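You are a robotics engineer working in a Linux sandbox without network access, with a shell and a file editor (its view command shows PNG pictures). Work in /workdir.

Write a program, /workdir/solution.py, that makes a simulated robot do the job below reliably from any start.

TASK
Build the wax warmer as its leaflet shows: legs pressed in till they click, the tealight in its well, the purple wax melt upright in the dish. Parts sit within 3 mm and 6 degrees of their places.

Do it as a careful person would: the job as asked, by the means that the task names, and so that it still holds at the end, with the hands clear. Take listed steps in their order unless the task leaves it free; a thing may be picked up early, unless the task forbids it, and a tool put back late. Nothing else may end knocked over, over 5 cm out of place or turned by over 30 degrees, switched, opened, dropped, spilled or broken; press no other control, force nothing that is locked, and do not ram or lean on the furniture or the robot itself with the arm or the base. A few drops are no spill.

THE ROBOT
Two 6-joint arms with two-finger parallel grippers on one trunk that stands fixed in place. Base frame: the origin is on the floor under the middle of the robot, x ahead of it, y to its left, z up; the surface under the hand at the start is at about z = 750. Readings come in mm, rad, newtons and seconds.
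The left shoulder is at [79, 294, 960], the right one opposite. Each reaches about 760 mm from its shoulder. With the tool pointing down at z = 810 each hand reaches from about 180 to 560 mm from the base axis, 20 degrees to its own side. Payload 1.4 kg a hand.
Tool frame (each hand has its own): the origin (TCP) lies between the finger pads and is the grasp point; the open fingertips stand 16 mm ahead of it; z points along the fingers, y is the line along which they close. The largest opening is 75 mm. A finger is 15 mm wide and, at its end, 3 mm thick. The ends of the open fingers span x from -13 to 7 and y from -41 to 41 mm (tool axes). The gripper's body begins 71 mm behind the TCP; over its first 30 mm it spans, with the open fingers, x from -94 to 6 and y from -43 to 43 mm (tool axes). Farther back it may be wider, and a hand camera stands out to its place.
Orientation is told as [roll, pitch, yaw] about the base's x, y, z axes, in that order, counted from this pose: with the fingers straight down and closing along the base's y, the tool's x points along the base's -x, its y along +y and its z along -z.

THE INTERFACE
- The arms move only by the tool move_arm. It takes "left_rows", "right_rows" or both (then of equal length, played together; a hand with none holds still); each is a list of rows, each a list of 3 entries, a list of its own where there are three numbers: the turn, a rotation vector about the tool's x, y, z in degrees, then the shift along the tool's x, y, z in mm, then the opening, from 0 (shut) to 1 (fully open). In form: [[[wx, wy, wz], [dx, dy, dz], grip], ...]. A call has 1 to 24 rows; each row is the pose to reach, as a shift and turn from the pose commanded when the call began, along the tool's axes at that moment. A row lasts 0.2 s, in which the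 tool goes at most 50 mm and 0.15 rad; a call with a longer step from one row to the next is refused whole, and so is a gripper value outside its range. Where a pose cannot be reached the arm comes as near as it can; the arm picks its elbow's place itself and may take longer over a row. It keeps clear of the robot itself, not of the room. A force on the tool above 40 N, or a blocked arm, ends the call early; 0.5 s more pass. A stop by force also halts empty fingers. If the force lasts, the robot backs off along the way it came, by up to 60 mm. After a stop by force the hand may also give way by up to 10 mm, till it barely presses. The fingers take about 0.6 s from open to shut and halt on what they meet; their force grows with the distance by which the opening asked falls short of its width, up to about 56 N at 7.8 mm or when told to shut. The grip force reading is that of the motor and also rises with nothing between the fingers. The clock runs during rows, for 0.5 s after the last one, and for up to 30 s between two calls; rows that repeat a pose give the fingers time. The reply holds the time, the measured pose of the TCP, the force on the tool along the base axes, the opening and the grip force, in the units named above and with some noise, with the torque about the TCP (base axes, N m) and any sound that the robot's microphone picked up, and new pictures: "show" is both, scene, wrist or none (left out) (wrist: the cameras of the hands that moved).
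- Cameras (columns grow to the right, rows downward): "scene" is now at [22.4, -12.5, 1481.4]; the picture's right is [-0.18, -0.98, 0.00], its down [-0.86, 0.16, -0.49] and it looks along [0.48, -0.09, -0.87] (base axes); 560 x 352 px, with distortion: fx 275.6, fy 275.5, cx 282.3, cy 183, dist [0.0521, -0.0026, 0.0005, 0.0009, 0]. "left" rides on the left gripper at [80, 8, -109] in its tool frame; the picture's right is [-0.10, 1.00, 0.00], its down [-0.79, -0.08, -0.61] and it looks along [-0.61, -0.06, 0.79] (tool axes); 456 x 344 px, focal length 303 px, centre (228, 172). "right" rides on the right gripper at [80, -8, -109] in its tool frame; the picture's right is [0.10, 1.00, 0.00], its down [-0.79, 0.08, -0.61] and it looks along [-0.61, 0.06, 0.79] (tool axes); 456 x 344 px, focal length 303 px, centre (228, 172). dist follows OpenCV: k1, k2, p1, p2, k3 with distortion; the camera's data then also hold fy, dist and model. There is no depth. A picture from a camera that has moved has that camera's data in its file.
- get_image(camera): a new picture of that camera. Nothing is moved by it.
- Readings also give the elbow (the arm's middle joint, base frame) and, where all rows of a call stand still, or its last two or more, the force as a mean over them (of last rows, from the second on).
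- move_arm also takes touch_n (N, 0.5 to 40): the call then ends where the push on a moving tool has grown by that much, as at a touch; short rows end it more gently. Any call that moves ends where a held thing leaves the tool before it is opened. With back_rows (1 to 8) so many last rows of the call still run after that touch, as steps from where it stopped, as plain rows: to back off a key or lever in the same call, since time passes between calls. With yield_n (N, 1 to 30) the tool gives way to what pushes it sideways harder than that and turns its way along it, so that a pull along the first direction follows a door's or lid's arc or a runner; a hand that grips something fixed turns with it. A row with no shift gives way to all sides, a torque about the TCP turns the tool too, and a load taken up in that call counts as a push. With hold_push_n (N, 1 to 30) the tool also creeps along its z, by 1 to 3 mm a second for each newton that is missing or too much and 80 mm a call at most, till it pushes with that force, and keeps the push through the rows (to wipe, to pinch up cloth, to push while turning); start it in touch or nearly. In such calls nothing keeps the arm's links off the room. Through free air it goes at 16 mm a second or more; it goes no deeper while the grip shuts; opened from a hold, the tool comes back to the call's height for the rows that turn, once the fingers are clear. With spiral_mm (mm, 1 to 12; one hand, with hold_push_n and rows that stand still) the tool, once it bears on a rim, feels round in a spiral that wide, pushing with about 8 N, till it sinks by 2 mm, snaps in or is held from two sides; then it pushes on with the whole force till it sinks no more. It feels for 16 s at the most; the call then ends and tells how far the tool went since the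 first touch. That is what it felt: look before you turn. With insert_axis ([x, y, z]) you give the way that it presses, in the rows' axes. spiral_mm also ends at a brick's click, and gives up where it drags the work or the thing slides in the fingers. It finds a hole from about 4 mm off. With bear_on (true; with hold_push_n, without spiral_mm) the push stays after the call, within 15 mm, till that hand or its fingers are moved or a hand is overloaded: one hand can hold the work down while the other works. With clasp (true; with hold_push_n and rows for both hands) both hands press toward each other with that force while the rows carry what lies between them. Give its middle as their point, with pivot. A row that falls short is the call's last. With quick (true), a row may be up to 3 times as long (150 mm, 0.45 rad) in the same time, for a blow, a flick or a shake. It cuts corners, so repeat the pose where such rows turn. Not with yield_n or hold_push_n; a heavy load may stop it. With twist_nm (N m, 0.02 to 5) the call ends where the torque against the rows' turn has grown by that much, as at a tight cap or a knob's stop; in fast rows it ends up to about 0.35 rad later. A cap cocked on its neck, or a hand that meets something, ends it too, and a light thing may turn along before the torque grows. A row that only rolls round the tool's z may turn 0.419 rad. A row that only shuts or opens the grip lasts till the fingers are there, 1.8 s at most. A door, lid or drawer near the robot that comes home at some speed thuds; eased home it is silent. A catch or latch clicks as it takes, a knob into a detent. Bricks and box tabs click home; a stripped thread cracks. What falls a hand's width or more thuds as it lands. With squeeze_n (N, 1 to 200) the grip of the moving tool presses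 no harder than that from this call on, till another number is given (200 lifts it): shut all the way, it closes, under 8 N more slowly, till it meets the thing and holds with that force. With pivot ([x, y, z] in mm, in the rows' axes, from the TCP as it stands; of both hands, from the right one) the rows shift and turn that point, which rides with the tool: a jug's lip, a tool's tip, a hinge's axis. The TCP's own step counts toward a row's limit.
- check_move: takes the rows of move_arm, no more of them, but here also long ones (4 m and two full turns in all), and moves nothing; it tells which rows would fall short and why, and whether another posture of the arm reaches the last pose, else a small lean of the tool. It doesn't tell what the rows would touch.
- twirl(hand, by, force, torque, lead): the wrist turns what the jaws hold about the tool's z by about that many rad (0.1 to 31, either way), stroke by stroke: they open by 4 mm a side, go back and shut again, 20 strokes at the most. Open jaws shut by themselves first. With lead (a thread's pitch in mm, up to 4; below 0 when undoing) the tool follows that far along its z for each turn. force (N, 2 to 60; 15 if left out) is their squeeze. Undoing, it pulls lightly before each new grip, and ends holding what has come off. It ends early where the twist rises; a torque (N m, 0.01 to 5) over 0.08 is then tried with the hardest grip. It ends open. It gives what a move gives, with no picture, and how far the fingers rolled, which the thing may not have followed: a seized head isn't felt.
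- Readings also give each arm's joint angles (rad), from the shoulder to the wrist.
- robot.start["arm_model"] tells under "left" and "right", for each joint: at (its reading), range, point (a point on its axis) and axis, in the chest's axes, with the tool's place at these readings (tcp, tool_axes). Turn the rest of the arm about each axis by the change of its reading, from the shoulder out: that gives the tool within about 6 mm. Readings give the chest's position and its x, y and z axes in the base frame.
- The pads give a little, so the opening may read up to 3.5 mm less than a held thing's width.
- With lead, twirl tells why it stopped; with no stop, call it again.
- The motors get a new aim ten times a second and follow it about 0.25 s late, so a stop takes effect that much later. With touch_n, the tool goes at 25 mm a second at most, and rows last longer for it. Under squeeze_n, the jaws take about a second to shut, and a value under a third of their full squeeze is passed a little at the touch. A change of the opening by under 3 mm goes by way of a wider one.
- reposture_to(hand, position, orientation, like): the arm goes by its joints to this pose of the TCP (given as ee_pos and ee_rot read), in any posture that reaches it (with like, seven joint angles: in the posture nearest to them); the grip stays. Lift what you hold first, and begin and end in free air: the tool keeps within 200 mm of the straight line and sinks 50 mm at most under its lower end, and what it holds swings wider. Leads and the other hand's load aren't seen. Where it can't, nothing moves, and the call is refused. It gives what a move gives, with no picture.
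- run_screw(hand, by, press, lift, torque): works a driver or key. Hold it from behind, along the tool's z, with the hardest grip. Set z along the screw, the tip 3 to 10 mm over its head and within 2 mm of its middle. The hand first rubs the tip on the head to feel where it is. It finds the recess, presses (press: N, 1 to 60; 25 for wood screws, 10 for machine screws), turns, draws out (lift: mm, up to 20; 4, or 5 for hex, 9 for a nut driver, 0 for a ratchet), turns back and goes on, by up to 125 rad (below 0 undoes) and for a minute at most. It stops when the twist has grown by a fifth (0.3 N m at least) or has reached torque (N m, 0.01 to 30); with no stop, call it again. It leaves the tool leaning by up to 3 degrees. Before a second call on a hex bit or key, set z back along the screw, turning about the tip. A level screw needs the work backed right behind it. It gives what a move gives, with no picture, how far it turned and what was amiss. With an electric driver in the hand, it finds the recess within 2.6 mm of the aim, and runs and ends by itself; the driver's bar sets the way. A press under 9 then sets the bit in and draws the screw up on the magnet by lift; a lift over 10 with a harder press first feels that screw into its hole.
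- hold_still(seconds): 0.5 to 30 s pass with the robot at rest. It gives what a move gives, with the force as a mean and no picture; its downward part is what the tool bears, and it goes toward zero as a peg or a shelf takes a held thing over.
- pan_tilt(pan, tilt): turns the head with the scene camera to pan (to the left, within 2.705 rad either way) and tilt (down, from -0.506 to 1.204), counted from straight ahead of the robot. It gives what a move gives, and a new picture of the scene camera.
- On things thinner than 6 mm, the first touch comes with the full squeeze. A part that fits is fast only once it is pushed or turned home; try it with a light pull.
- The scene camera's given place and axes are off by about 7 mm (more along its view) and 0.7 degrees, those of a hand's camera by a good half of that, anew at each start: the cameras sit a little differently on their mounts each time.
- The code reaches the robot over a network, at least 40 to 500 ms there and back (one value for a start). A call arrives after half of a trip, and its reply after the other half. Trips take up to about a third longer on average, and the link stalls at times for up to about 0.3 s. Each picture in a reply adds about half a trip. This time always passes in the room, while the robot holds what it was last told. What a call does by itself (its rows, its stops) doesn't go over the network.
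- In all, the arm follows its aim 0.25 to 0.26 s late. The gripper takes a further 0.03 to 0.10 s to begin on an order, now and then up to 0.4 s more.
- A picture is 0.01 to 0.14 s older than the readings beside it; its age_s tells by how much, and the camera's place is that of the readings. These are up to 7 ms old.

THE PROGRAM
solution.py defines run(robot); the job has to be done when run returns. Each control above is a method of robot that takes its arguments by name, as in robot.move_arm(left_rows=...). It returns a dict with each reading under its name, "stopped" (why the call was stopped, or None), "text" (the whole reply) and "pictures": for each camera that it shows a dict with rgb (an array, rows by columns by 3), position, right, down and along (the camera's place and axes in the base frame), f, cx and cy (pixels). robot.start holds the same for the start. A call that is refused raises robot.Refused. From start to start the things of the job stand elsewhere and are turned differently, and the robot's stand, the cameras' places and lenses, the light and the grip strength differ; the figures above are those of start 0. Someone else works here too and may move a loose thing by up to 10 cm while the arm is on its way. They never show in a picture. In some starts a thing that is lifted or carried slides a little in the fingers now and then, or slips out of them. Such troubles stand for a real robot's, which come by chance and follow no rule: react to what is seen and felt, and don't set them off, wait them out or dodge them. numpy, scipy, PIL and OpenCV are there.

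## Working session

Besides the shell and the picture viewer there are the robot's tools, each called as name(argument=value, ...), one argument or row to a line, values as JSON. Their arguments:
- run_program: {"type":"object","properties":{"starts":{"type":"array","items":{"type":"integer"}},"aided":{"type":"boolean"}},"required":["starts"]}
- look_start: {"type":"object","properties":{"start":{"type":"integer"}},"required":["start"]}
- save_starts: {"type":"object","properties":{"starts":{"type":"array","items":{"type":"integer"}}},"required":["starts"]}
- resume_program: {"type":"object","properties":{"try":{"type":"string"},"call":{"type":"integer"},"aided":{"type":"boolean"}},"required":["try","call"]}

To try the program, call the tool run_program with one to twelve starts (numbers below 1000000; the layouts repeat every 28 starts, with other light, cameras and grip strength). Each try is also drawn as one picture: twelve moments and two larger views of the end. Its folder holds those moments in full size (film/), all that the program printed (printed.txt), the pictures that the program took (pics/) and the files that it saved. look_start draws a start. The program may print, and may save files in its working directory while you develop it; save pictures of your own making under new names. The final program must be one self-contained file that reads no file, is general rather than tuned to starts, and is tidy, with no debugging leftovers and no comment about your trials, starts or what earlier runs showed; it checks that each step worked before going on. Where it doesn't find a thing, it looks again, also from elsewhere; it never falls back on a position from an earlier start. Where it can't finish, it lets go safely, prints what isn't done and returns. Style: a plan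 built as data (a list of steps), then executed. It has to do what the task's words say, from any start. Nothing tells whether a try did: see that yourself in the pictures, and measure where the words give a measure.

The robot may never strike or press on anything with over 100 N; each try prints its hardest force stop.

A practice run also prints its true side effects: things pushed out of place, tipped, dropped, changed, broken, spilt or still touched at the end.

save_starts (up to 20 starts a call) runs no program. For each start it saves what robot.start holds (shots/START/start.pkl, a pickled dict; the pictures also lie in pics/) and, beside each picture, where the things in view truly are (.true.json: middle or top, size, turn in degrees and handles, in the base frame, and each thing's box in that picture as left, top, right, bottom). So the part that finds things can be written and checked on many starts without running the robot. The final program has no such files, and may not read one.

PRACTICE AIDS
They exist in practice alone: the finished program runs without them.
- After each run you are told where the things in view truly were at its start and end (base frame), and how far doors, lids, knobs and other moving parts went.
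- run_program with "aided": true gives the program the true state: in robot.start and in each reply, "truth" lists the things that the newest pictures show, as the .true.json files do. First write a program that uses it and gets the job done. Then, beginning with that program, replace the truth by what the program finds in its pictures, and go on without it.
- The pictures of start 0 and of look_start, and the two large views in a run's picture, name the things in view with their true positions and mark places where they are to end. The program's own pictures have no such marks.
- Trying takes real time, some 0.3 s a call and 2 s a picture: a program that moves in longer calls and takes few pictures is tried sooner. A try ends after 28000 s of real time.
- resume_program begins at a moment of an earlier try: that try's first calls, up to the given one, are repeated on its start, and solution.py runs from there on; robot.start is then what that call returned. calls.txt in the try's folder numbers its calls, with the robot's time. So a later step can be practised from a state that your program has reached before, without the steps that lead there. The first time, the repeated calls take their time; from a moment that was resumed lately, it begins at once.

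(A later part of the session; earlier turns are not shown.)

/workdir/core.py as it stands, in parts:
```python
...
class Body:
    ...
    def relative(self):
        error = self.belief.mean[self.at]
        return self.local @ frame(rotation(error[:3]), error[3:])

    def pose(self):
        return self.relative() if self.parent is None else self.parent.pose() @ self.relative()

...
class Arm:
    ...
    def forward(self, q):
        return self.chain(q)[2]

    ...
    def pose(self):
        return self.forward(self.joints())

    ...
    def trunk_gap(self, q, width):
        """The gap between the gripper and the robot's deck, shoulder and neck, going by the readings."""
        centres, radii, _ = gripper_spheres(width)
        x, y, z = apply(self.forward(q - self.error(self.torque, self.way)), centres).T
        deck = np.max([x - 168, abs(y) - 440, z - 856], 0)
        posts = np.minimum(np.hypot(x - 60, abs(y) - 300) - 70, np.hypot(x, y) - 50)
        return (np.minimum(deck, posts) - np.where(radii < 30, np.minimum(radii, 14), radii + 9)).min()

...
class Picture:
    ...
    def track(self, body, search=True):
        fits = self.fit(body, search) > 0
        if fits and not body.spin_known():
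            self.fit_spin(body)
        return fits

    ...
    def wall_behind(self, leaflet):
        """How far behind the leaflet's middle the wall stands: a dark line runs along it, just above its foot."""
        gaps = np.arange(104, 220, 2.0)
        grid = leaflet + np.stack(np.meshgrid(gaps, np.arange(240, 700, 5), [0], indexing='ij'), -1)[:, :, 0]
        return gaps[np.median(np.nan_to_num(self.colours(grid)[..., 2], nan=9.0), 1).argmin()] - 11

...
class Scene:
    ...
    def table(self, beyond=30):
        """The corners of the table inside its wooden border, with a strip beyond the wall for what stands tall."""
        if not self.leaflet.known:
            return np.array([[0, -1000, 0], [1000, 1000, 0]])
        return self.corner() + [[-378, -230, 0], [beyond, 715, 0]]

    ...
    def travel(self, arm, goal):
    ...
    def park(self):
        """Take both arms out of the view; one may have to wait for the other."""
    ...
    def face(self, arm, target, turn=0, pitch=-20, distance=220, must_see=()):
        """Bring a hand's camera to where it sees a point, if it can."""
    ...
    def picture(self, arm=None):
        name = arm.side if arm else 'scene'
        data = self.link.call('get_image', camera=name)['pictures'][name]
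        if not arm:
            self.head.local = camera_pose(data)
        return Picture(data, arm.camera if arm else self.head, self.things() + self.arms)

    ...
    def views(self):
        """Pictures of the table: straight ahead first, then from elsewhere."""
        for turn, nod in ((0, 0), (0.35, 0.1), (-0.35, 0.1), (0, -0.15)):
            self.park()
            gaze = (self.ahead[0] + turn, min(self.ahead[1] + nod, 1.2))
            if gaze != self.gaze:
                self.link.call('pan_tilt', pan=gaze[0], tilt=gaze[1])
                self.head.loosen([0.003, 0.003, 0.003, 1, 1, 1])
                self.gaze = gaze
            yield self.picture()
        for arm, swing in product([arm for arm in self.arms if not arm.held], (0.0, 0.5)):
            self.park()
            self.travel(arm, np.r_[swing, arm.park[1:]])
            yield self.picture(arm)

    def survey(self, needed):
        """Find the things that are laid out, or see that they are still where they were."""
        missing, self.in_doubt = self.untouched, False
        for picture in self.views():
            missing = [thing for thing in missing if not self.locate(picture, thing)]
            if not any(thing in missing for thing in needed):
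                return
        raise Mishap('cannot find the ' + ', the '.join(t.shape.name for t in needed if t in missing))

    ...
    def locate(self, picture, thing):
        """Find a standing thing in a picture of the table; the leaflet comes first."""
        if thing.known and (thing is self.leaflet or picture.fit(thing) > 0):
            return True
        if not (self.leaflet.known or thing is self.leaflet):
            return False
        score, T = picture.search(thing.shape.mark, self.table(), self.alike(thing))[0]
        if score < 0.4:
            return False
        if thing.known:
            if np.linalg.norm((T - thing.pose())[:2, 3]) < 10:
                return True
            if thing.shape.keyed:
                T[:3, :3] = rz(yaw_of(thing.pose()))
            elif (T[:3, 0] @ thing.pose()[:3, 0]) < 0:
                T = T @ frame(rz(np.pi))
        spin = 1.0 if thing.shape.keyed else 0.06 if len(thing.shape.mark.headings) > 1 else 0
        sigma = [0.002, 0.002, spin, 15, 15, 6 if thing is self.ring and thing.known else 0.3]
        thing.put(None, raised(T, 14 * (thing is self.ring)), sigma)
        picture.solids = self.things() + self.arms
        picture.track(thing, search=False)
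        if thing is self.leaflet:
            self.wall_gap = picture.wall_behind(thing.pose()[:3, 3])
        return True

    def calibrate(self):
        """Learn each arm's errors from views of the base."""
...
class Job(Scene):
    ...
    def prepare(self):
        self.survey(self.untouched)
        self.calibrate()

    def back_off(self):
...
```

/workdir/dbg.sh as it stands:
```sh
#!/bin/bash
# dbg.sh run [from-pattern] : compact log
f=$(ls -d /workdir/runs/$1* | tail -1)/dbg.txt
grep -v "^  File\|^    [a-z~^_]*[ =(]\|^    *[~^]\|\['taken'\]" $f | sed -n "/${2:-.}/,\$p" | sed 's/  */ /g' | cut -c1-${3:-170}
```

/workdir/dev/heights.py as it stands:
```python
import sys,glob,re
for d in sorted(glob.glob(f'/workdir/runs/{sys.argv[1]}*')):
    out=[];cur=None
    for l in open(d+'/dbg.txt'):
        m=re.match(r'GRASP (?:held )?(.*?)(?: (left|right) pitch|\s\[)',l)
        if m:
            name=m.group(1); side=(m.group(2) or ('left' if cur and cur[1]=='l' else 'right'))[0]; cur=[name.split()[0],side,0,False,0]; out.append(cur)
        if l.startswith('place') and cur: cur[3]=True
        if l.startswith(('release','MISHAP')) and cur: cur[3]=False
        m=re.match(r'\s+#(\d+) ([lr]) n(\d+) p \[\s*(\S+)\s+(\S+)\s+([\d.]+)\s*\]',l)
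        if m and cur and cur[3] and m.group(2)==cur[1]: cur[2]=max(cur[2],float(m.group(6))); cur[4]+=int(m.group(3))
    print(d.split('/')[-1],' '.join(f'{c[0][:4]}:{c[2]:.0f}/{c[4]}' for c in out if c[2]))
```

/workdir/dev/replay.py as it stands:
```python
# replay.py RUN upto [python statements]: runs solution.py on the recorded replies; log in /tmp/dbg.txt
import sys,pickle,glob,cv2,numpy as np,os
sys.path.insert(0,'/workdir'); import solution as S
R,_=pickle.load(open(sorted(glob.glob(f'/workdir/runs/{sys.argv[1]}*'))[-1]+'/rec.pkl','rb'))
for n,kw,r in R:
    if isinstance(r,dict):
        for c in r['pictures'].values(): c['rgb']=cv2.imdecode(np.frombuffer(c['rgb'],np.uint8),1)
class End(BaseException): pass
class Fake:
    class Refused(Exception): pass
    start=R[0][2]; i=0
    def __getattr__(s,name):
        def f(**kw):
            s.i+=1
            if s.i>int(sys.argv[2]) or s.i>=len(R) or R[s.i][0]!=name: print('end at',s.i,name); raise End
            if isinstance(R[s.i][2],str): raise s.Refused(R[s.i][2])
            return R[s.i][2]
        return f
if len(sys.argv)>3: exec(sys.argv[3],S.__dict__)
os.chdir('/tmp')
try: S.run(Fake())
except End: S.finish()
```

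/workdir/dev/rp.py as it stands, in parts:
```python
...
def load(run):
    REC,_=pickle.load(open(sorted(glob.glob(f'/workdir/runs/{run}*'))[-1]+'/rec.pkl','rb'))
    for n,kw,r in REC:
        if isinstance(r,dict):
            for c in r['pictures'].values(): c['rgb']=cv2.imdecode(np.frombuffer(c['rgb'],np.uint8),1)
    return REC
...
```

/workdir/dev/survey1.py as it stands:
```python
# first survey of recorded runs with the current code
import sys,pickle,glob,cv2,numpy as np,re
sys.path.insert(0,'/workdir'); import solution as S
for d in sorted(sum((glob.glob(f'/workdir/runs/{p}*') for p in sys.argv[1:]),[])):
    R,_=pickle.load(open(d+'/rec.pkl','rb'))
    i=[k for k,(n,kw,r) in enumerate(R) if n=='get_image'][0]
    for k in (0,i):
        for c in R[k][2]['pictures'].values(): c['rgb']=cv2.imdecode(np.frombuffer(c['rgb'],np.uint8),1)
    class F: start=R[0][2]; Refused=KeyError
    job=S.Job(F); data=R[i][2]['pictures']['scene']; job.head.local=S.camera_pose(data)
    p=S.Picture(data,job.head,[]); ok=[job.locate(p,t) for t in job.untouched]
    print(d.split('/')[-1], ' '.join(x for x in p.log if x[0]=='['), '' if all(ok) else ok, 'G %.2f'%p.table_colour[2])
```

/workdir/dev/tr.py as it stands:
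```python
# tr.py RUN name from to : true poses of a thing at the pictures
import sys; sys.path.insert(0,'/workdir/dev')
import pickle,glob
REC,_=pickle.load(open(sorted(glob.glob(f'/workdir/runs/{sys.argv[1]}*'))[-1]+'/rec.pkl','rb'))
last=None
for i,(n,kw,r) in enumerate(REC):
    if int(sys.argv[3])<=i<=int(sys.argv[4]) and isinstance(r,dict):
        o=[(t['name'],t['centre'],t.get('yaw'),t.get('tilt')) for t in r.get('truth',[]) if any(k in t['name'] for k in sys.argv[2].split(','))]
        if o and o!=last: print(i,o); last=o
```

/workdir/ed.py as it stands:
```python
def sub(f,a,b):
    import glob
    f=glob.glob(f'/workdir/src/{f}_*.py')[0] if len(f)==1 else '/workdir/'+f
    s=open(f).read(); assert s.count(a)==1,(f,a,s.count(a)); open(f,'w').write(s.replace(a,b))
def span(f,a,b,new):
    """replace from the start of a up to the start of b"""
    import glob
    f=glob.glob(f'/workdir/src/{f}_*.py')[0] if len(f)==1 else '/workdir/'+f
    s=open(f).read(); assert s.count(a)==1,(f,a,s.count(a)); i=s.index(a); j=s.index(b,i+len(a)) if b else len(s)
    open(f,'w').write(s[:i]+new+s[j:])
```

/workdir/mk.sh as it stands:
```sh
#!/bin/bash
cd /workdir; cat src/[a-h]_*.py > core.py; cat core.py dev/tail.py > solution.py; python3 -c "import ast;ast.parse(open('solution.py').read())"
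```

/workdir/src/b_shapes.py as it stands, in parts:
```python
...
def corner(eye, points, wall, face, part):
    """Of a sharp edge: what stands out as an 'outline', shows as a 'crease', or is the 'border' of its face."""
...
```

```bash
cd /workdir && cat > /tmp/t.py <<'E'
import sys,pickle,numpy as np
sys.path.insert(0,'/workdir'); import core as S
np.set_printoptions(suppress=True,precision=0,linewidth=200)
class F: start=pickle.load(open('/workdir/shots/96/start.pkl','rb')); Refused=KeyError
job=S.Job(F); arm=job.arms[1]
for q in ([0,-0.1,1.6,1.35],[0,-0.3,1.7,1.45],[0,-0.35,1.65,1.48],[0,-0.38,1.55,1.48],[0,-0.25,1.6,1.48],[0,-0.38,1.7,1.48]):
    q=np.r_[q,np.pi/2,0]; T=arm.forward(q); C=T@arm.camera.relative()
    def hit(u,v):
        d=C[:3,:3]@[(u-228)/303,(v-172)/303,1]; return (C[:3,3]+d*(750-C[2,3])/d[2])[:2]
    print(q[:4]*100,T[:3,3],C[:3,3],'top',hit(0,0),hit(456,0),'mid',hit(0,120),hit(456,120),arm.trunk_gap(q,75))
for t in F.start.get('truth',[]): print(t)
E
python3 /tmp/t.py; python3 - <<'E'
import json,glob,numpy as np
L=[]
for d in glob.glob('/workdir/shots/*'):
    T={t['name']:t for t in json.load(open(d+'/pics/000_scene.true.json'))['things']}
    for n,t in T.items():
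        if n in('beeswax tealight','warmer base','dish ring','warmer dish','wax melt') or 'leaflet' in n or 'block' in n: L.append((n,*t['centre'][:2]))
for n in sorted(set(l[0] for l in L)):
    a=np.array([l[1:] for l in L if l[0]==n]); print(n,len(a),a.min(0),a.max(0))
E
```

```text
[  0. -10. 160. 135.] [ 321. -300. 1057.] [ 213. -308. 1139.] top [ 423. -586.] [363. -28.] mid [ 646. -697.] [548. 108.] 58.02430005468608
[  0. -30. 170. 145.] [ 260. -300. 1070.] [ 152. -308. 1152.] top [ 369. -596.] [307. -19.] mid [ 601. -710.] [498. 122.] -2.6889748790762695
[  0. -35. 165. 148.] [ 253. -300. 1091.] [ 140. -308. 1165.] top [ 403. -618.] [335.  -1.] mid [ 674. -760.] [551. 166.] -15.336181600640685
[  0. -38. 155. 148.] [ 259. -300. 1123.] [ 137. -308. 1182.] top [ 497. -663.] [413.  36.] mid [ 873. -879.] [694. 264.] -18.940999752287084
[  0. -25. 160. 148.] [ 272. -300. 1086.] [ 163. -308. 1165.] top [ 398. -609.] [333.  -7.] mid [ 645. -734.] [535. 145.] 7.73228066287875
[  0. -38. 170. 148.] [ 244. -300. 1083.] [ 131. -308. 1159.] top [ 380. -610.] [314.  -8.] mid [ 637. -743.] [521. 151.] -23.508869543045584
ball mould leaflet 24 [388. 510.] [539. 710.]
beeswax tealight 78 [ 220. -426.] [471. -13.]
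dish ring 78 [228. -54.] [511. 251.]
leg block 66 [ 390. -136.] [673. 205.]
pin block 58 [180. 370.] [330. 570.]
warmer base 78 [ 353. -224.] [543.  69.]
warmer dish 78 [ 224. -494.] [464. -32.]
wax melt 78 [ 310. -409.] [579.  88.]
wax warmer leaflet 75 [ 441. -507.] [ 644. -255.]
```

```bash
cd /workdir && cp -r src src_v6 && python3 - <<'E'
from ed import *
span('g', "        for arm, swing in product([arm for arm in self.arms if not arm.held], (0.0, 0.5)):", "    def survey(self, needed):", '''        for arm, share in product([arm for arm in self.arms if not arm.held], (0, 1)):
            self.park()
            if self.leaflet.known:
                self.face(arm, self.corner() + [-230, 250 + arm.sign * (70 + 220 * share), 0], 0, -5, 380)
            else:
                self.travel(arm, np.r_[0.5 * share, arm.park[1:]])
            yield self.picture(arm)

''')
sub('g', "        picture.track(thing, search=False)\n", "        picture.track(thing, search=False) or picture.camera is self.head or picture.track(thing)\n")
E
./mk.sh; python3 dev/replay.py 040_start96 20; cat /tmp/dbg.txt | tail -22 | cut -c1-600; python3 dev/tr.py 040_start96 "wax warmer leaflet,warmer base,leg block,dish ring" 0 1
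```

```text
end at 21 move_arm
  #4 r n16 p [ 188.8 -527.  1058.5] F [ 0  0 -1] w 75.1  
  pic #5 s [white 0.02 0.02]
  pic #7 s [white 0.08 0.06]
  pic #9 s [white 0.00 0.00]
  pic #11 s [white 0.00 0.00]
  #12 l n13 p [ 318.3  299.8 1054. ] F [1 1 0] w 74.9  
  pic #13 l [white 0.39 0.35]
  #14 l n13 p [ 190.9  530.9 1063.9] F [0 1 0] w 74.9  
  #15 l n19 p [ 285.3  174.2 1058.7] F [1 0 0] w 74.9  
  pic #16 l [white 0.15 0.15]
  #17 l n19 p [ 190.4  532.5 1058.4] F [1 1 0] w 74.9  
  #18 r n13 p [ 322.1 -298.1 1059.6] F [0 0 0] w 75.1  
  pic #19 r [white 0.70 0.59] leafl!(40 25 d0.0) leafl(40 100 d11.2) [green 0.97 0.31] base(65 100 d25.7) base(107 100 d1.5) [wood 0.77 0.58] leg b(17 82 d4.7) [black 0.31 0.26] [white 0.85 0.06] dish(72 100 d6.6) [wax 1.00 0.00] teali(23 100 d1.5) [purple 0.00 0.00]
  #20 r n13 p [ 188.4 -522.7 1048.1] F [0 1 0] w 75.1   lag [ -7  24  -4 -29 -33 -20]
END leaflet [ 640.1 -442.8  750. ] 2 tilt 0.1
END base [ 524.4 -150.   750. ] 3 tilt 0.1
END leg block [663.5 -33.6 750. ] -15 tilt 0.0
END dish [ 463.3 -297.4  750. ] 0 tilt 0.0
END tealight [ 470.8 -391.2  750. ] 0 tilt 0.0
END leg [650.1 -81.8 761. ] -15 tilt 0.0
END leg [663.5 -33.6 761. ] -15 tilt 0.0
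END leg [676.8  14.6 761. ] -15 tilt 0.0
0 [('warmer base', [528.0, -138.0, 761.0], 2.0, 0), ('dish ring', [511.0, 92.0, 768.0], -97.0, 0), ('wax warmer leaflet', [637.0, -431.0, 883.0], -89.0, 0)]
```

```bash
cd /workdir && python3 - <<'E'
from ed import *
sub('g', "        picture.track(thing, search=False) or picture.camera is self.head or picture.track(thing)\n        if thing is self.leaflet:\n            self.wall_gap = picture.wall_behind(thing.pose()[:3, 3])\n", "        picture.track(thing, search=picture.camera is not self.head)\n")
sub('g', "product([arm for arm in self.arms if not arm.held], (0, 1))", "product([arm for arm in self.arms[::-1] if not arm.held], (0, 1))")
sub('g', "return np.array([[0, -1000, 0], [1000, 1000, 0]])", "return np.array([[0, -1000, 0], [1000, 250, 0]])")
sub('h', """        self.survey(self.untouched)
        self.calibrate()
""", """        self.survey([self.base, self.block])
        self.calibrate()
        self.wall_gap = next(self.views()).wall_behind(self.leaflet.pose()[:3, 3])
        self.survey(self.untouched)
""")
E
./mk.sh; python3 dev/survey1.py 036 040 034 032 2>&1 | cut -c1-190
```

```text
032_start3 [white 0.66 0.58] [green 1.00 0.35] [wood 0.84 0.54] [black 0.93 0.22] [white 0.99 0.09] [wax 0.48 0.00] [purple 0.99 0.00]  G 5.17
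034_start29 [white 0.64 0.55] [green 0.79 0.32] [wood 0.91 0.55] [black 0.93 0.21] [white 1.00 0.07] [wax 0.14 0.03] [purple 0.99 0.00] [True, True, True, True, True, False, True] G 5.12
036_start29 [white 0.64 0.54] [green 0.99 0.32] [wood 0.88 0.53] [black 0.94 0.21] [white 1.00 0.13] [wax 1.00 0.00] [purple 1.00 0.00]  G 5.12
036_start34 [white 0.57 0.51] [green 0.98 0.34] [wood 0.88 0.54] [black 0.74 0.42] [white 0.99 0.06] [wax 1.00 0.00] [purple 1.00 0.00]  G 4.92
036_start61 [white 0.62 0.55] [green 0.98 0.35] [wood 0.88 0.53] [black 0.98 0.23] [white 1.00 0.07] [wax 1.00 0.00] [purple 1.00 0.00]  G 5.14
036_start63 [white 0.58 0.52] [green 0.97 0.34] [wood 0.89 0.53] [black 0.96 0.21] [white 1.00 0.11] [wax 0.99 0.00] [purple 1.00 0.00]  G 5.11
036_start64 [white 0.63 0.56] [green 1.00 0.34] [wood 0.88 0.53] [black 0.95 0.22] [white 1.00 0.18] [wax 0.99 0.00] [purple 0.99 0.00]  G 5.09
036_start65 [white 0.68 0.59] [green 1.00 0.34] [wood 0.85 0.54] [black 0.83 0.19] [white 0.99 0.19] [wax 0.84 0.00] [purple 0.99 0.00]  G 5.14
036_start67 [white 0.61 0.55] [green 0.99 0.34] [wood 0.82 0.52] [black 0.91 0.20] [white 1.00 0.06] [wax 1.00 0.00] [purple 1.00 0.00]  G 5.00
036_start68 [white 0.68 0.58] [green 0.99 0.33] [wood 0.79 0.54] [black 0.71 0.17] [white 1.00 0.10] [wax 0.94 0.00] [purple 1.00 0.00]  G 5.23
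036_start70 [white 0.64 0.56] [green 0.99 0.33] [wood 0.80 0.55] [black 0.81 0.19] [white 1.00 0.06] [wax 1.00 0.00] [purple 1.00 0.00]  G 5.41
036_start71 [white 0.63 0.54] [green 0.99 0.32] [wood 0.82 0.54] [black 0.85 0.20] [white 1.00 0.13] [wax 0.98 0.00] [purple 1.00 0.00]  G 5.14
036_start72 [white 0.61 0.53] [green 0.99 0.33] [wood 0.88 0.52] [black 0.97 0.22] [white 1.00 0.32] [wax 1.00 0.00] [purple 1.00 0.00]  G 5.13
036_start73 [white 0.61 0.55] [green 0.98 0.33] [wood 0.89 0.53] [black 0.91 0.21] [white 1.00 0.10] [wax 0.98 0.00] [purple 0.99 0.00]  G 5.00
040_start118 [white 0.56 0.54] [green 0.98 0.33] [wood 0.89 0.54] [black 0.75 0.40] [white 0.99 0.08] [wax 1.00 0.00] [purple 1.00 0.00]  G 4.96
040_start124 [white 0.65 0.56] [green 0.99 0.34] [wood 0.80 0.54] [black 0.90 0.21] [white 0.98 0.06] [wax 1.00 0.00] [purple 1.00 0.00]  G 5.06
040_start129 [white 0.61 0.55] [green 0.98 0.34] [wood 0.89 0.52] [black 0.92 0.21] [white 1.00 0.05] [wax 0.96 0.00] [purple 0.99 0.00]  G 5.08
040_start144 [white 0.60 0.54] [green 0.98 0.34] [wood 0.87 0.52] [black 0.93 0.21] [white 1.00 0.27] [wax 1.00 0.00] [purple 1.00 0.00]  G 4.81
040_start34 [white 0.57 0.52] [green 0.98 0.33] [wood 0.89 0.54] [black 0.75 0.42] [white 0.99 0.06] [wax 1.00 0.00] [purple 1.00 0.00]  G 4.92
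040_start73 [white 0.62 0.55] [green 0.98 0.33] [wood 0.89 0.54] [black 0.90 0.21] [white 1.00 0.09] [wax 0.99 0.00] [purple 0.99 0.00]  G 5.00
040_start96 [white 0.00 0.00] [False, False, False, False, False, False, False] G 5.56
040_start99 [white 0.62 0.57] [green 0.99 0.33] [wood 0.83 0.54] [black 0.87 0.20] [white 1.00 0.06] [wax 0.97 0.00] [purple 1.00 0.00]  G 5.08
```

```bash
cd /workdir && for s in 129 118 124 73 99; do echo == $s; ./dbg.sh 040_start$s | grep -n "GRASP\|MISHAP\|WEIGH" | cut -c1-170; done; python3 dev/heights.py 040
```

```text
== 129
28:GRASP tealight in its well left pitch 30 h 24 head -70 q [ 1.1 1. 1.3 0.4 1.5 -0.1] to [505.5 -82.5 766.9] cpu 24
151:MISHAP the tealight does not go into its place
155:GRASP held tealight in its well [504.8 -79.4 766.9]
227:GRASP first leg pressed in right pitch 30 h 61 head 66 q [ 0.7 0.8 1.5 0.5 1.4 -0.4] to [543.1 -64.3 760.9] cpu 81
277:GRASP second leg pressed in right pitch 40 h 60 head 46 q [0.8 0.8 1.5 0.1 1.6 0. ] to [ 498.9 -119.1 760.9] cpu 105
356:GRASP third leg pressed in left pitch 25 h 61 head -24 q [ 0.4 0.4 2. 0.3 1.6 -0.1] to [472.7 -53.6 760.8] cpu 126
421:GRASP ring on the legs left pitch 35 h 18 head -43 q [ 0.6 0.3 2.5 -0.2 1.5 -0.1] to [504.4 -79.5 846.7] cpu 144
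486:GRASP dish in the ring right pitch 25 h 34 head 60 q [ 0.6 0.2 2.6 0. 1.4 -0.4] to [505.1 -79.4 840.8] cpu 160
557:GRASP melt in the dish left pitch 35 h 32 head -50 q [ 0.5 0.9 1.4 0.3 1.3 -0.4] to [504.9 -79.8 846.2] cpu 178
571:MISHAP the melt is not where it was
589: WEIGH melt merit -0.5 middle [541.3 36.9 761.4] tilt 0 dir -166 on None cpu 190
601: WEIGH melt merit 6.2 middle [493.6 67.4 761.8] tilt 0 dir -115 on None cpu 198
606:GRASP melt in the dish right pitch 30 h 32 head 30 q [0.7 1. 1.1 0.5 1.7 0.2] to [504.8 -79.7 846.5] cpu 201
== 118
30:GRASP tealight in its well right pitch -10 h 24 head -40 q [-0.3 0.3 2.5 0.5 1.5 0.4] to [431.5 -22. 767. ] cpu 28
85:GRASP first leg pressed in right pitch 30 h 61 head 68 q [ 0.9 0.9 1.2 0.5 1.4 -0.2] to [468.7 -7.5 760.7] cpu 68
138:GRASP second leg pressed in left pitch 40 h 76 head 7 q [ 0.4 0.1 2.4 -0. 1.9 0.4] to [426.4 -64.6 760.7] cpu 93
187:GRASP third leg pressed in left pitch 25 h 61 head -13 q [ 0.2 0.2 2.3 0.2 1.5 -0.1] to [397.8 0.6 760.7] cpu 123
250:GRASP ring on the legs left pitch 25 h 18 head -138 q [ 0.6 0.3 2.3 0.6 1.1 -1.8] to [431.6 -22.8 846.6] cpu 150
305:GRASP dish in the ring right pitch 0 h 32 head 0 q [0.6 0.2 2.5 0.5 1.6 0.6] to [431.9 -22.6 840.6] cpu 165
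317:MISHAP the dish is not where it was
333: WEIGH dish merit 8.8 middle [ 218.6 -172.8 763.2] tilt 0 dir 174 on None cpu 176
339:GRASP dish in the ring right pitch 0 h 32 head -20 q [0.5 0.2 2.5 0.4 1.6 0.9] to [431.5 -22.4 840.5] cpu 179
350:MISHAP the dish is not where it was
365: WEIGH dish merit 8.5 middle [ 218.8 -173. 763.2] tilt 0 dir 161 on None cpu 189
371:GRASP dish in the ring right pitch 0 h 32 head 22 q [0.6 0.2 2.4 0.5 1.6 0.2] to [431.4 -22.2 840.3] cpu 193
423:GRASP melt in the dish left pitch 30 h 32 head -40 q [ 0.6 0.4 2.3 -0. 1.5 -0.1] to [430.9 -22.8 845.7] cpu 211
432:MISHAP the melt is not where it was
450: WEIGH melt merit -3.4 middle [365.5 79.9 761.2] tilt 0 dir -86 on None cpu 220
462: WEIGH melt merit 6.1 middle [439.6 82.4 761.5] tilt 0 dir 167 on None cpu 227
467:GRASP melt in the dish left pitch 35 h 32 head -70 q [ 0.4 0.6 1.9 0.1 1.1 -0.7] to [431.1 -22.9 846.2] cpu 230
== 124
28:GRASP tealight in its well right pitch 25 h 24 head -10 q [-0.2 0.6 1.9 0.2 1.6 0. ] to [ 528. -125.4 766.8] cpu 23
134:GRASP first leg pressed in right pitch 45 h 60 head 22 q [0.4 1.1 0.9 0.3 1.6 0. ] to [ 564.7 -142.9 761. ] cpu 48
201:GRASP second leg pressed in right pitch 55 h 74 head 22 q [0.5 1.1 1. 0.1 1.6 0.1] to [525.2 -83.7 761. ] cpu 69
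248:GRASP third leg pressed in left pitch 55 h 74 head -18 q [0.4 1.1 1. 0.1 1.6 0. ] to [ 493.6 -147.6 761.1] cpu 86
270:MISHAP the left arm was stopped in row 8 (left hand): the held thing left the tool; the commanded pose is now the measured one
288: WEIGH leg merit 0.0 middle [686.8 51.7 927.7] tilt 2 dir 159 on None cpu 101
300: WEIGH leg merit -0.6 middle [687.1 51.9 927.9] tilt 2 dir 158 on None cpu 107
311: WEIGH leg merit 0.0 middle [687.1 51.7 928. ] tilt 2 dir 158 on None cpu 110
323: WEIGH leg merit 12.4 middle [680.2 117.4 765.9] tilt 105 dir 85 on None cpu 115
328:GRASP none
329:GRASP shove left [686. 106.9 775.3] [617. 143.7 775.3] tilt 48 head -70 cpu 124
354: WEIGH leg merit 10.6 middle [615.9 131.3 756. ] tilt 89 dir 87 on None cpu 136
359:GRASP leg put down left pitch 80 h 54 head 87 q [0.2 1.3 0.7 0.9 1.4 1.7] to [460.4 15.6 755.7] cpu 147
366:MISHAP the left hand met something
373:GRASP none
374:GRASP shove left [602.7 71.2 769.2] [579.3 145.9 769.2] tilt 35 head 2 cpu 155
399: WEIGH leg merit 10.1 middle [615.3 154.7 757.1] tilt 88 dir 82 on None cpu 165
404:GRASP leg put down left pitch -85 h 53 head -99 q [ 0.3 1.1 1.1 0.6 1.6 -1.4] to [460.3 15.7 755.7] cpu 181
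443: WEIGH leg merit 9.0 middle [417.9 -9.3 757.4] tilt 89 dir -150 on None cpu 197
448:GRASP third leg pressed in left pitch 60 h 57 head -150 q [ 1. 1. 1.4 0.7 2.1 -1.6] to [ 494. -146.1 761.1] cpu 202
517:GRASP ring on the legs right pitch 35 h 18 head 45 q [0.8 1.1 1. 0.4 1.6 0. ] to [ 528.6 -122.1 846.8] cpu 218
574:GRASP dish in the ring right pitch 25 h 34 head 0 q [0.1 0.5 2. 0.2 1.6 0.1] to [ 529.1 -122.5 840.8] cpu 232
631:GRASP melt in the dish right pitch 25 h 32 head -20 q [-0.3 0.4 2.3 0.1 1.6 0.1] to [ 528.9 -122.3 846.3] cpu 249
== 73
28:GRASP tealight in its well left pitch 30 h 24 head -70 q [ 1.1 1. 1.3 0.4 1.5 -0.1] to [503.4 -80.4 767. ] cpu 24
96:GRASP first leg pressed in right pitch 35 h 61 head 56 q [ 0.7 0.7 1.6 0.2 1.4 -0.2] to [543. -63.5 760.9] cpu 53
149:GRASP second leg pressed in right pitch 25 h 61 head 76 q [ 0.8 1. 0.9 0.8 1.4 -0.5] to [ 498.6 -118.3 761. ] cpu 76
207:GRASP third leg pressed in left pitch 25 h 61 head -24 q [ 0.4 0.4 2. 0.3 1.6 -0.1] to [472.4 -52.9 760.9] cpu 105
270:GRASP ring on the legs left pitch 35 h 18 head -43 q [ 0.6 0.3 2.5 -0.2 1.5 -0.1] to [504.5 -77.8 846.9] cpu 135
326:GRASP dish in the ring right pitch 25 h 34 head 60 q [ 0.6 0.2 2.5 0. 1.4 -0.4] to [505.1 -78.1 840.9] cpu 150
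334:MISHAP the dish is not where it was
350: WEIGH dish merit 1.5 middle [ 320.4 -129. 777. ] tilt 80 dir 12 on None cpu 164
362: WEIGH dish merit 8.1 middle [ 363.8 -118.2 763.4] tilt 0 dir -35 on None cpu 173
367:GRASP dish in the ring right pitch 25 h 34 head 30 q [0.5 0.4 2.3 0.1 1.6 0. ] to [504.7 -78.3 841. ] cpu 177
430:GRASP melt in the dish left pitch 35 h 32 head -10 q [0.5 0.9 1.4 0.2 1.8 0.3] to [504.6 -78.2 846.2] cpu 194
== 99
28:GRASP tealight in its well right pitch 25 h 24 head 50 q [ 0.1 0.1 2.7 0. 1.3 -0.7] to [358.1 -87.4 766.9] cpu 27
87:GRASP first leg pressed in left pitch 30 h 77 head 16 q [0.4 1. 1. 0.8 1.9 0.6] to [392.3 -61.4 760.6] cpu 50
147:GRASP second leg pressed in left pitch 30 h 77 head 16 q [0.3 0.9 1.1 0.7 1.9 0.5] to [ 360.1 -123.9 760.8] cpu 78
238:GRASP third leg pressed in left pitch 30 h 61 head -4 q [0.2 0.8 1.4 0.4 1.6 0.1] to [321.7 -64. 760.9] cpu 115
296:GRASP ring on the legs left pitch 25 h 18 head 0 q [0.2 0.4 2.2 0.1 1.6 0.2] to [358.2 -82.7 846.8] cpu 146
314:MISHAP the left arm was stopped in row 24 (left hand): the held thing left the tool; the commanded pose is now the measured one
330: WEIGH ring merit 9.0 middle [430.2 114.9 754. ] tilt 0 dir -138 on None cpu 159
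340:GRASP ring on the legs left pitch 25 h 18 head -22 q [0.6 0.6 2. 0.1 1.7 0.2] to [358. -82.1 846.7] cpu 172
411:GRASP dish in the ring right pitch 25 h 34 head 10 q [0.3 0.3 2.3 0. 1.6 0.1] to [358.4 -82.1 840.7] cpu 186
471:GRASP melt in the dish right pitch 25 h 32 head -40 q [-0.1 0.1 2.6 0. 1.8 0.6] to [358.3 -82.4 846.2] cpu 201
491:MISHAP the right arm was stopped in row 23 (right hand): the held thing left the tool; the commanded pose is now the measured one
508: WEIGH melt merit 7.9 middle [ 330.5 -210.1 763. ] tilt 82 dir -176 on None cpu 208
514:GRASP melt in the dish left pitch 65 h 27 head -175 q [ 1.2 1.2 1. 0.8 1.8 -1.8] to [357.9 -82.9 846.2] cpu 211
040_start118 teal:942/96 firs:885/71 seco:900/75 thir:867/100 ring:914/91 dish:1072/72 melt:1000/97
040_start124 teal:828/153 firs:862/109 seco:875/38 thir:973/30 leg:903/64 thir:882/146 ring:911/61 dish:914/69 melt:936/112
040_start129 teal:838/276 teal:836/128 firs:865/54 seco:871/183 thir:869/106 ring:912/91 dish:919/109 melt:930/92
040_start144 teal:934/199 firs:871/112 seco:903/138 thir:870/63 ring:920/60 dish:918/71 melt:983/168
040_start34 teal:1006/120 firs:874/71 seco:902/113 thir:895/81 ring:914/88 dish:1070/80 melt:938/49
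040_start73 teal:837/104 firs:863/69 seco:899/85 thir:869/108 ring:912/65 dish:915/76 melt:1045/133
040_start96 
040_start99 teal:826/67 firs:884/75 seco:899/194 thir:904/88 ring:836/29 ring:914/109 dish:913/64 melt:828/28 melt:938/93
```

```bash
cd /workdir && ./dbg.sh 040_start129 | sed -n 28,226p | cut -c1-150
```

```text
GRASP tealight in its well left pitch 30 h 24 head -70 q [ 1.1 1. 1.3 0.4 1.5 -0.1] to [505.5 -82.5 766.9] cpu 24
pick cpu 24
 #27 l n2 p [ 192.6 521. 1056.2] F [0 0 0] w 65.8 
 #28 l n24 p [ 501.8 131.5 1009.1] F [-3 1 -1] w 65.8 
 #29 l n17 p [ 270.6 -198.5 860.8] F [-1 2 0] w 65.8 
 #30 l n2 p [ 271.1 -198.2 849.1] F [0 0 0] w 65.8 
 pic #32 l teali(58 98 d5.9)
 #33 l n3 p [ 270.5 -199.5 811.4] F [0 0 0] w 65.8 
 pic #35 l teali(68 98 d1.4)
 #36 l n3 p [ 274.1 -199. 800.2] F [0 1 0] w 65.8 
 #37 l n6 p [ 272.6 -200.9 799.8] F [ 0 -1 -1] w 65.8 
 pic #39 l teali(71 97 d1.6)
 #40 l n5 p [ 271.7 -200.2 778.5] F [1 1 0] w 65.8 
 pic #42 l teali(76 97 d0.8)
 #43 l n2 p [ 271.6 -199. 775.9] F [-1 0 0] w 37.0 
place cpu 27
 #44 l n5 p [ 272.4 -198.9 808.3] F [ 1 -2 0] w 37.0 
 pic #46 l teali(89 63 d1.0)
 = off [-220.8 -120.5 16.5] tilt 1.0 in hand [ 2.8 -0. 20.6] -30.4
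 #47 l n24 p [493.3 -83.3 838. ] F [-3 3 -1] w 36.7 
 pic #49 l teali(86 74 d0.7)
 = off [ 0.7 -4.1 50.2] tilt 1.7 in hand [ 2.9 0. 21.3] -29.4
 #50 l n3 p [494.2 -81.4 814.9] F [0 0 0] w 36.7 
 #51 r n21 p [ 362.1 -186.3 886.2] F [ 1 -1 -1] w 74.8 
 pic #53 l base(135 96 d0.7) teali(88 64 d1.0)
 pic #54 r base(95 98 d1.4) teali(25 67 d1.1)
 = off [ 0.6 -0.6 27. ] tilt 0.3 in hand [ 3.4 0.1 20.5] -29.9
 #55 l n2 p [490.5 -77.4 797.2] F [ 1 -1 0] w 36.7 
 #56 l n4 p [494.4 -82.5 800.4] F [ 1 -1 0] w 36.7 
 #57 l n5 p [493.3 -81.3 794. ] F [-3 2 0] w 36.7 
 #58 l n6 p [496.6 -80. 797. ] F [-1 2 1] w 36.7 
 #59 l n6 p [492. -82.7 795.2] F [-2 0 0] w 36.7 
 pic #61 l base(105 95 d0.6) teali(88 69 d0.2)
 pic #62 r base(83 100 d0.1) teali(23 100 d0.4)
 = off [-1.7 -1.5 7.4] tilt 0.3 in hand [ 3.6 0.1 20.4] -30.0
 #63 l n5 p [492.7 -80.7 793.7] F [ 2 -2 0] w 36.7 
 #64 l n6 p [493.4 -80.4 795.7] F [ 1 -1 -1] w 36.7 
 #65 l n6 p [496.6 -81.3 800.4] F [ 1 -1 0] w 36.7 
 #66 l n5 p [492.2 -81.7 795.2] F [-3 2 1] w 36.7 
 pic #68 l base(107 98 d0.5) teali(88 78 d0.1)
 pic #69 r base(83 100 d0.2) teali(23 100 d0.1)
 = off [-1.8 -0.1 7.8] tilt 0.2 in hand [ 3.7 0.1 20.4] -29.9
 #70 l n6 p [494.6 -82.2 797.4] F [0 0 0] w 36.7 
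 #71 l n6 p [493.3 -81.1 796.2] F [-1 1 1] w 36.7 
 pic #73 l base(111 96 d0.4) teali(88 78 d0.0)
 pic #74 r base(84 100 d0.1) teali(23 100 d0.1)
 = off [-0.1 0.8 8.3] tilt 0.2 in hand [ 3.7 0.1 20.4] -29.7
 #75 l n5 p [494.1 -82.5 792. ] F [ 1 -1 4] w 36.7 
 #76 l n2 p [494.3 -81.4 790.6] F [ 0 -1 5] w 36.7 lag [-2 31 18 24 2 2]
 #77 l n3 p [493.8 -82.3 791.8] F [1 0 0] w 36.7 
 pic #79 l base(115 88 d0.3) teali(88 81 d0.1)
 pic #80 r base(79 100 d0.2) teali(23 100 d0.0)
 = off [1. 0.1 3.6] tilt 0.5 in hand [ 3.7 0. 20.4] -29.4
 #81 l n3 p [493.4 -79.7 800.9] F [ 2 -1 0] w 36.7 
 #82 l n5 p [494.1 -84.3 800.9] F [0 0 0] w 36.7 
 #83 l n4 p [493.3 -80.8 793.7] F [0 0 0] w 36.7 
 #84 l n6 p [491.5 -81.5 794.4] F [0 0 0] w 36.7 
 #85 l n6 p [493.1 -81.6 796.2] F [0 0 0] w 36.7 
 pic #87 l base(109 94 d0.5) teali(88 93 d0.1)
 pic #88 r base(83 99 d0.1) teali(23 100 d0.1)
 = off [-0.5 -0.3 8. ] tilt 0.4 in hand [ 3.8 0. 20.5] -29.4
 #89 l n4 p [494.6 -81.2 791.3] F [0 0 2] w 36.7 
 #90 l n2 p [494.1 -81.1 790.8] F [-1 0 4] w 36.7 lag [-4 31 14 20 -4 -1]
 #91 l n3 p [495. -81. 792.1] F [ 2 -1 1] w 36.7 
 pic #93 l base(114 89 d0.5) teali(82 92 d0.1)
 pic #94 r base(79 100 d0.1) teali(23 100 d0.1)
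 = off [1.1 0.5 3.4] tilt 0.5 in hand [ 3.8 -0. 20.4] -29.3
 #95 l n3 p [496.4 -81.2 806.5] F [ 0 -1 -1] w 36.7 
 #96 l n5 p [492.2 -81.3 794.6] F [0 0 0] w 36.7 
 #97 l n6 p [494.8 -82.5 798.9] F [ 0 -1 0] w 36.7 
 #98 l n6 p [492.5 -81.2 793.8] F [-2 1 0] w 36.7 
 #99 l n6 p [494.9 -82.1 796.2] F [ 3 -1 0] w 36.7 
 pic #101 l base(109 95 d0.2) teali(88 93 d0.1)
 pic #102 r base(83 100 d0.1) teali(23 100 d0.2)
 = off [-0.3 0.7 5.4] tilt 0.2 in hand [ 3.8 -0. 20.5] -29.0
 #103 l n5 p [494.6 -80.6 791.1] F [-2 0 2] w 36.7 
 #104 l n2 p [494.2 -80.4 790.4] F [ 1 -1 5] w 36.7 lag [-3 32 13 27 -2 -2]
 #105 l n3 p [493.7 -81.4 791.5] F [0 0 0] w 36.7 
 pic #107 l base(113 89 d0.8) teali(73 92 d0.1)
 pic #108 r base(80 100 d0.2) teali(23 100 d0.2)
 = off [0.6 0.8 3.3] tilt 0.4 in hand [ 3.8 -0. 20.4] -29.1
 #109 l n3 p [493. -79.4 802. ] F [-1 0 -1] w 36.7 
 #110 l n5 p [493.9 -84.8 800.2] F [ 2 -1 0] w 36.7 
 #111 l n3 p [494.2 -81.2 796.8] F [0 0 1] w 36.7 
 #112 l n5 p [492. -81.2 793.4] F [-2 2 0] w 36.7 
 #113 l n6 p [492.6 -80.9 795.2] F [ 2 -1 0] w 36.7 
 pic #115 l base(108 93 d0.9) teali(88 93 d0.1)
 pic #116 r base(82 100 d0.0) teali(23 100 d0.2)
 = off [-1.4 0.5 6.4] tilt 0.3 in hand [ 3.8 -0. 20.5] -29.0
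 #117 l n4 p [494. -83.3 799.6] F [-1 0 0] w 36.7 
 #118 l n5 p [494.1 -82.1 795.4] F [0 0 0] w 36.7 
 #119 l n6 p [493.4 -79.6 795.6] F [-3 2 0] w 36.7 
 #120 l n6 p [492.7 -80. 794.4] F [-3 3 0] w 36.7 
 pic #122 l base(107 98 d0.3) teali(88 91 d0.0)
 pic #123 r base(83 100 d0.0) teali(23 100 d0.0)
 = off [-0.9 0.9 7.3] tilt 0.2 in hand [ 3.8 -0. 20.5] -29.1
 #124 l n6 p [495.3 -84.6 800.5] F [-1 2 0] w 36.7 
 #125 l n5 p [493.7 -79.7 791.4] F [-3 2 -1] w 36.7 
 #126 l n7 p [496.5 -82.6 801.6] F [ 2 -1 -1] w 36.7 
 #127 l n5 p [492.2 -79.4 793.1] F [-1 0 0] w 36.7 
 pic #129 l base(112 92 d0.1) teali(88 88 d0.1)
 pic #130 r base(81 100 d0.1) teali(23 100 d0.1)
 = off [-1.9 2. 4.8] tilt 0.4 in hand [ 3.8 -0.1 20.5] -29.1
 #131 l n3 p [493.5 -80.3 791.3] F [-4 2 0] w 36.7 
 #132 l n2 p [493.6 -80.2 790.8] F [ 1 -1 2] w 36.7 lag [-2 25 18 28 3 -3]
 #133 l n3 p [494.1 -80.4 791.8] F [ 0 -1 0] w 36.7 
 pic #135 l base(114 88 d0.5) teali(77 91 d0.0)
 pic #136 r base(79 100 d0.0) teali(24 100 d0.1)
 = off [0. 0.9 3.4] tilt 0.3 in hand [ 3.8 -0.1 20.5] -29.1
 #137 l n3 p [494.5 -79.8 804.6] F [-1 0 0] w 36.7 
 #138 l n5 p [493.9 -82. 798.7] F [1 0 0] w 36.7 
 #139 l n4 p [492.4 -81.4 796.5] F [ 1 -1 1] w 36.7 
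 #140 l n6 p [494.2 -82.6 796.1] F [-1 1 0] w 36.7 
 #141 l n6 p [494.1 -81.1 796.9] F [-1 0 -1] w 36.7 
 pic #143 l base(111 99 d0.4) teali(88 95 d0.1)
 pic #144 r base(85 99 d0.1) teali(24 100 d0.0)
 = off [0.4 0.3 8.6] tilt 0.1 in hand [ 3.8 -0.1 20.5] -29.2
 #145 l n5 p [494.7 -81.4 791.1] F [-1 0 2] w 36.7 
 #146 l n2 p [494.4 -81.1 790.5] F [0 0 5] w 36.7 lag [-2 28 26 11 -2 -3]
 #147 l n3 p [494.8 -81.2 791.1] F [-2 1 0] w 36.7 
 pic #149 l base(113 86 d0.2) teali(88 88 d0.1)
 pic #150 r base(80 99 d0.1) teali(24 100 d0.1)
 = off [ 0.9 -0.1 3.3] tilt 0.4 in hand [ 3.8 -0.1 20.5] -29.3
MISHAP the tealight does not go into its place
back_off cpu 54
 #151 l n8 p [496.3 -80.6 864.3] F [ 2 -3 0] w 36.7 
 #152 r n7 p [ 361.5 -183.9 955.2] F [ 0 -1 -1] w 74.8 
GRASP held tealight in its well [504.8 -79.4 766.9]
place cpu 54
 #153 l n2 p [493.5 -82.6 836.4] F [0 0 0] w 36.7 
 pic #155 l teali(88 93 d0.0)
 = off [ 0.1 -0.6 47.1] tilt 0.3 in hand [ 3.8 -0.1 20.5] -29.2
 #156 l n4 p [490.5 -83. 810.1] F [0 2 0] w 36.7 
 #157 r n3 p [ 362.2 -188.3 880.8] F [1 1 0] w 74.8 
 pic #159 l base(127 97 d0.6) teali(88 97 d0.1)
 pic #160 r base(95 100 d0.8) teali(24 100 d0.2)
 = off [-2.4 -0.6 21.8] tilt 0.5 in hand [ 3.8 -0.1 20.6] -29.2
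 #161 l n2 p [494.7 -82.3 805. ] F [0 0 0] w 36.7 
 #162 l n3 p [494.2 -80.5 794.7] F [0 0 0] w 36.7 
 #163 l n6 p [493.4 -81.6 797.9] F [ 3 -3 0] w 36.7 
 #164 l n6 p [492.5 -80.9 794.1] F [1 0 0] w 36.7 
 #165 l n6 p [495.8 -80.5 799.6] F [0 0 0] w 36.7 
 pic #167 l base(117 96 d0.5) teali(88 97 d0.1)
 pic #168 r base(85 100 d0.2) teali(24 100 d0.1)
 = off [ 2.1 0.8 10.9] tilt 0.3 in hand [ 3.9 -0.1 20.5] -29.4
 #169 l n5 p [491.9 -80.8 793. ] F [-2 2 0] w 36.7 
 #170 l n6 p [494.2 -82.7 797. ] F [-2 0 0] w 36.7 
 #171 l n5 p [492.4 -80.9 794. ] F [ 0 -1 0] w 36.7 
 #172 l n6 p [495.6 -82.1 799.6] F [1 0 0] w 36.7 
 pic #174 l base(119 96 d0.5) teali(88 98 d0.0)
 pic #175 r base(85 100 d0.1) teali(24 100 d0.0)
 = off [ 1.6 -1.1 11.1] tilt 0.2 in hand [ 3.8 -0.1 20.6] -29.5
 #176 l n5 p [493.4 -80.3 793.5] F [1 0 0] w 36.7 
 #177 l n6 p [493.2 -80.4 797.1] F [-1 1 1] w 36.7 
 #178 l n4 p [494.6 -82.5 799. ] F [ 1 -1 -1] w 36.7 
 #179 l n5 p [493.9 -79.8 793.5] F [-3 2 0] w 36.7 
 pic #181 l base(107 93 d0.2) teali(88 93 d0.2)
 pic #182 r base(83 100 d0.2) teali(23 100 d0.2)
 = off [-0.2 1.5 5.5] tilt 0.8 in hand [ 3.9 -0.1 20.4] -29.9
 #183 l n3 p [495.1 -80.5 791.5] F [0 0 1] w 36.7 
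 #184 l n2 p [494.3 -80.1 789.9] F [-4 2 3] w 36.7 lag [-3 19 30 13 -3 -1]
 #185 l n2 p [495.1 -80.9 791.7] F [ 1 -1 2] w 36.7 
 pic #187 l base(115 89 d0.3) teali(88 93 d0.2)
 pic #188 r base(81 100 d0.1) teali(24 100 d0.3)
 = off [0.8 0.6 3.4] tilt 0.8 in hand [ 4. -0.1 20.2] -30.2
 #189 l n3 p [493.5 -82.1 801.4] F [ 0 0 -1] w 36.7 lag [ -4 -28 29 -25 -2 0]
 #190 l n4 p [493.5 -81.7 798.5] F [0 0 1] w 36.7 
 #191 l n4 p [495.8 -80.6 798.3] F [-3 1 0] w 36.7 
 #192 l n6 p [493.2 -81.6 794.4] F [-3 2 0] w 36.7 
 #193 l n5 p [492.6 -81.6 793.8] F [-2 1 0] w 36.7 
 pic #195 l base(105 95 d0.3) teali(88 98 d0.1)
 pic #196 r base(82 100 d0.1) teali(24 100 d0.2)
 = off [-1.4 -0.6 6.2] tilt 0.3 in hand [ 4.1 -0.1 20.2] -30.5
 #197 l n6 p [494.9 -79.3 796. ] F [0 1 0] w 36.7 
 #198 l n6 p [495.1 -81.8 799. ] F [-3 2 1] w 36.7 
 #199 l n4 p [493.4 -82.6 797.6] F [-1 1 0] w 36.7 
 #200 l n4 p [493.9 -80.4 794.4] F [-2 2 0] w 36.7 
 pic #202 l base(108 93 d0.3) teali(89 74 d1.4)
 pic #203 r base(83 100 d0.1) teali(27 100 d1.5)
 = off [0.2 0.8 5.5] tilt 0.2 in hand [ 4.7 -0.1 21.5] -30.3
 #204 l n3 p [494.6 -80.7 791.7] F [ 0 -1 0] w 36.7 
 #205 l n2 p [494.2 -79.9 790.8] F [ 2 -3 4] w 36.7 lag [-3 30 19 16 -1 0]
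 #206 l n3 p [494.6 -80.3 791.5] F [0 0 2] w 36.7 
 pic #208 l base(115 88 d0.1) teali(64 78 d0.4)
 pic #209 r base(80 100 d0.1) teali(17 100 d0.4)
 = off [0.7 0.6 1.7] tilt 0.7 in hand [ 4.7 -0.1 21.9] -30.0
release cpu 66
 #210 l n2 p [495.1 -81.5 791.5] F [ 0 -1 1] w 51.8 
 #211 l n7 p [497. -82.6 808.2] F [ 1 -1 0] w 52.3 
 #212 l n2 p [496.2 -81.9 824.2] F [0 1 0] w 52.3 
 pic #214 l teali(74 100 d1.5)
 pic #215 r teali(33 100 d1.7)
 = off [0.5 0.5 0.2] tilt 0.4
survey cpu 68
 #216 l n15 p [ 253.2 129.5 1058.6] F [-1 1 -1] w 52.3 
 #217 l n21 p [ 196.8 520. 1057.2] F [0 0 0] w 52.3 
 #218 r n8 p [ 306.8 -230.7 1051.8] F [ 0 0 -1] w 74.8 
 #219 r n16 p [ 184.5 -516.9 1054.3] F [1 0 0] w 74.8 
 pic #220 s base(67 100 d0.2) leg b(10 90 d0.1) ring(43 100 d0.1) dish(35 100 d0.0) melt(15 100 d0.1)
```

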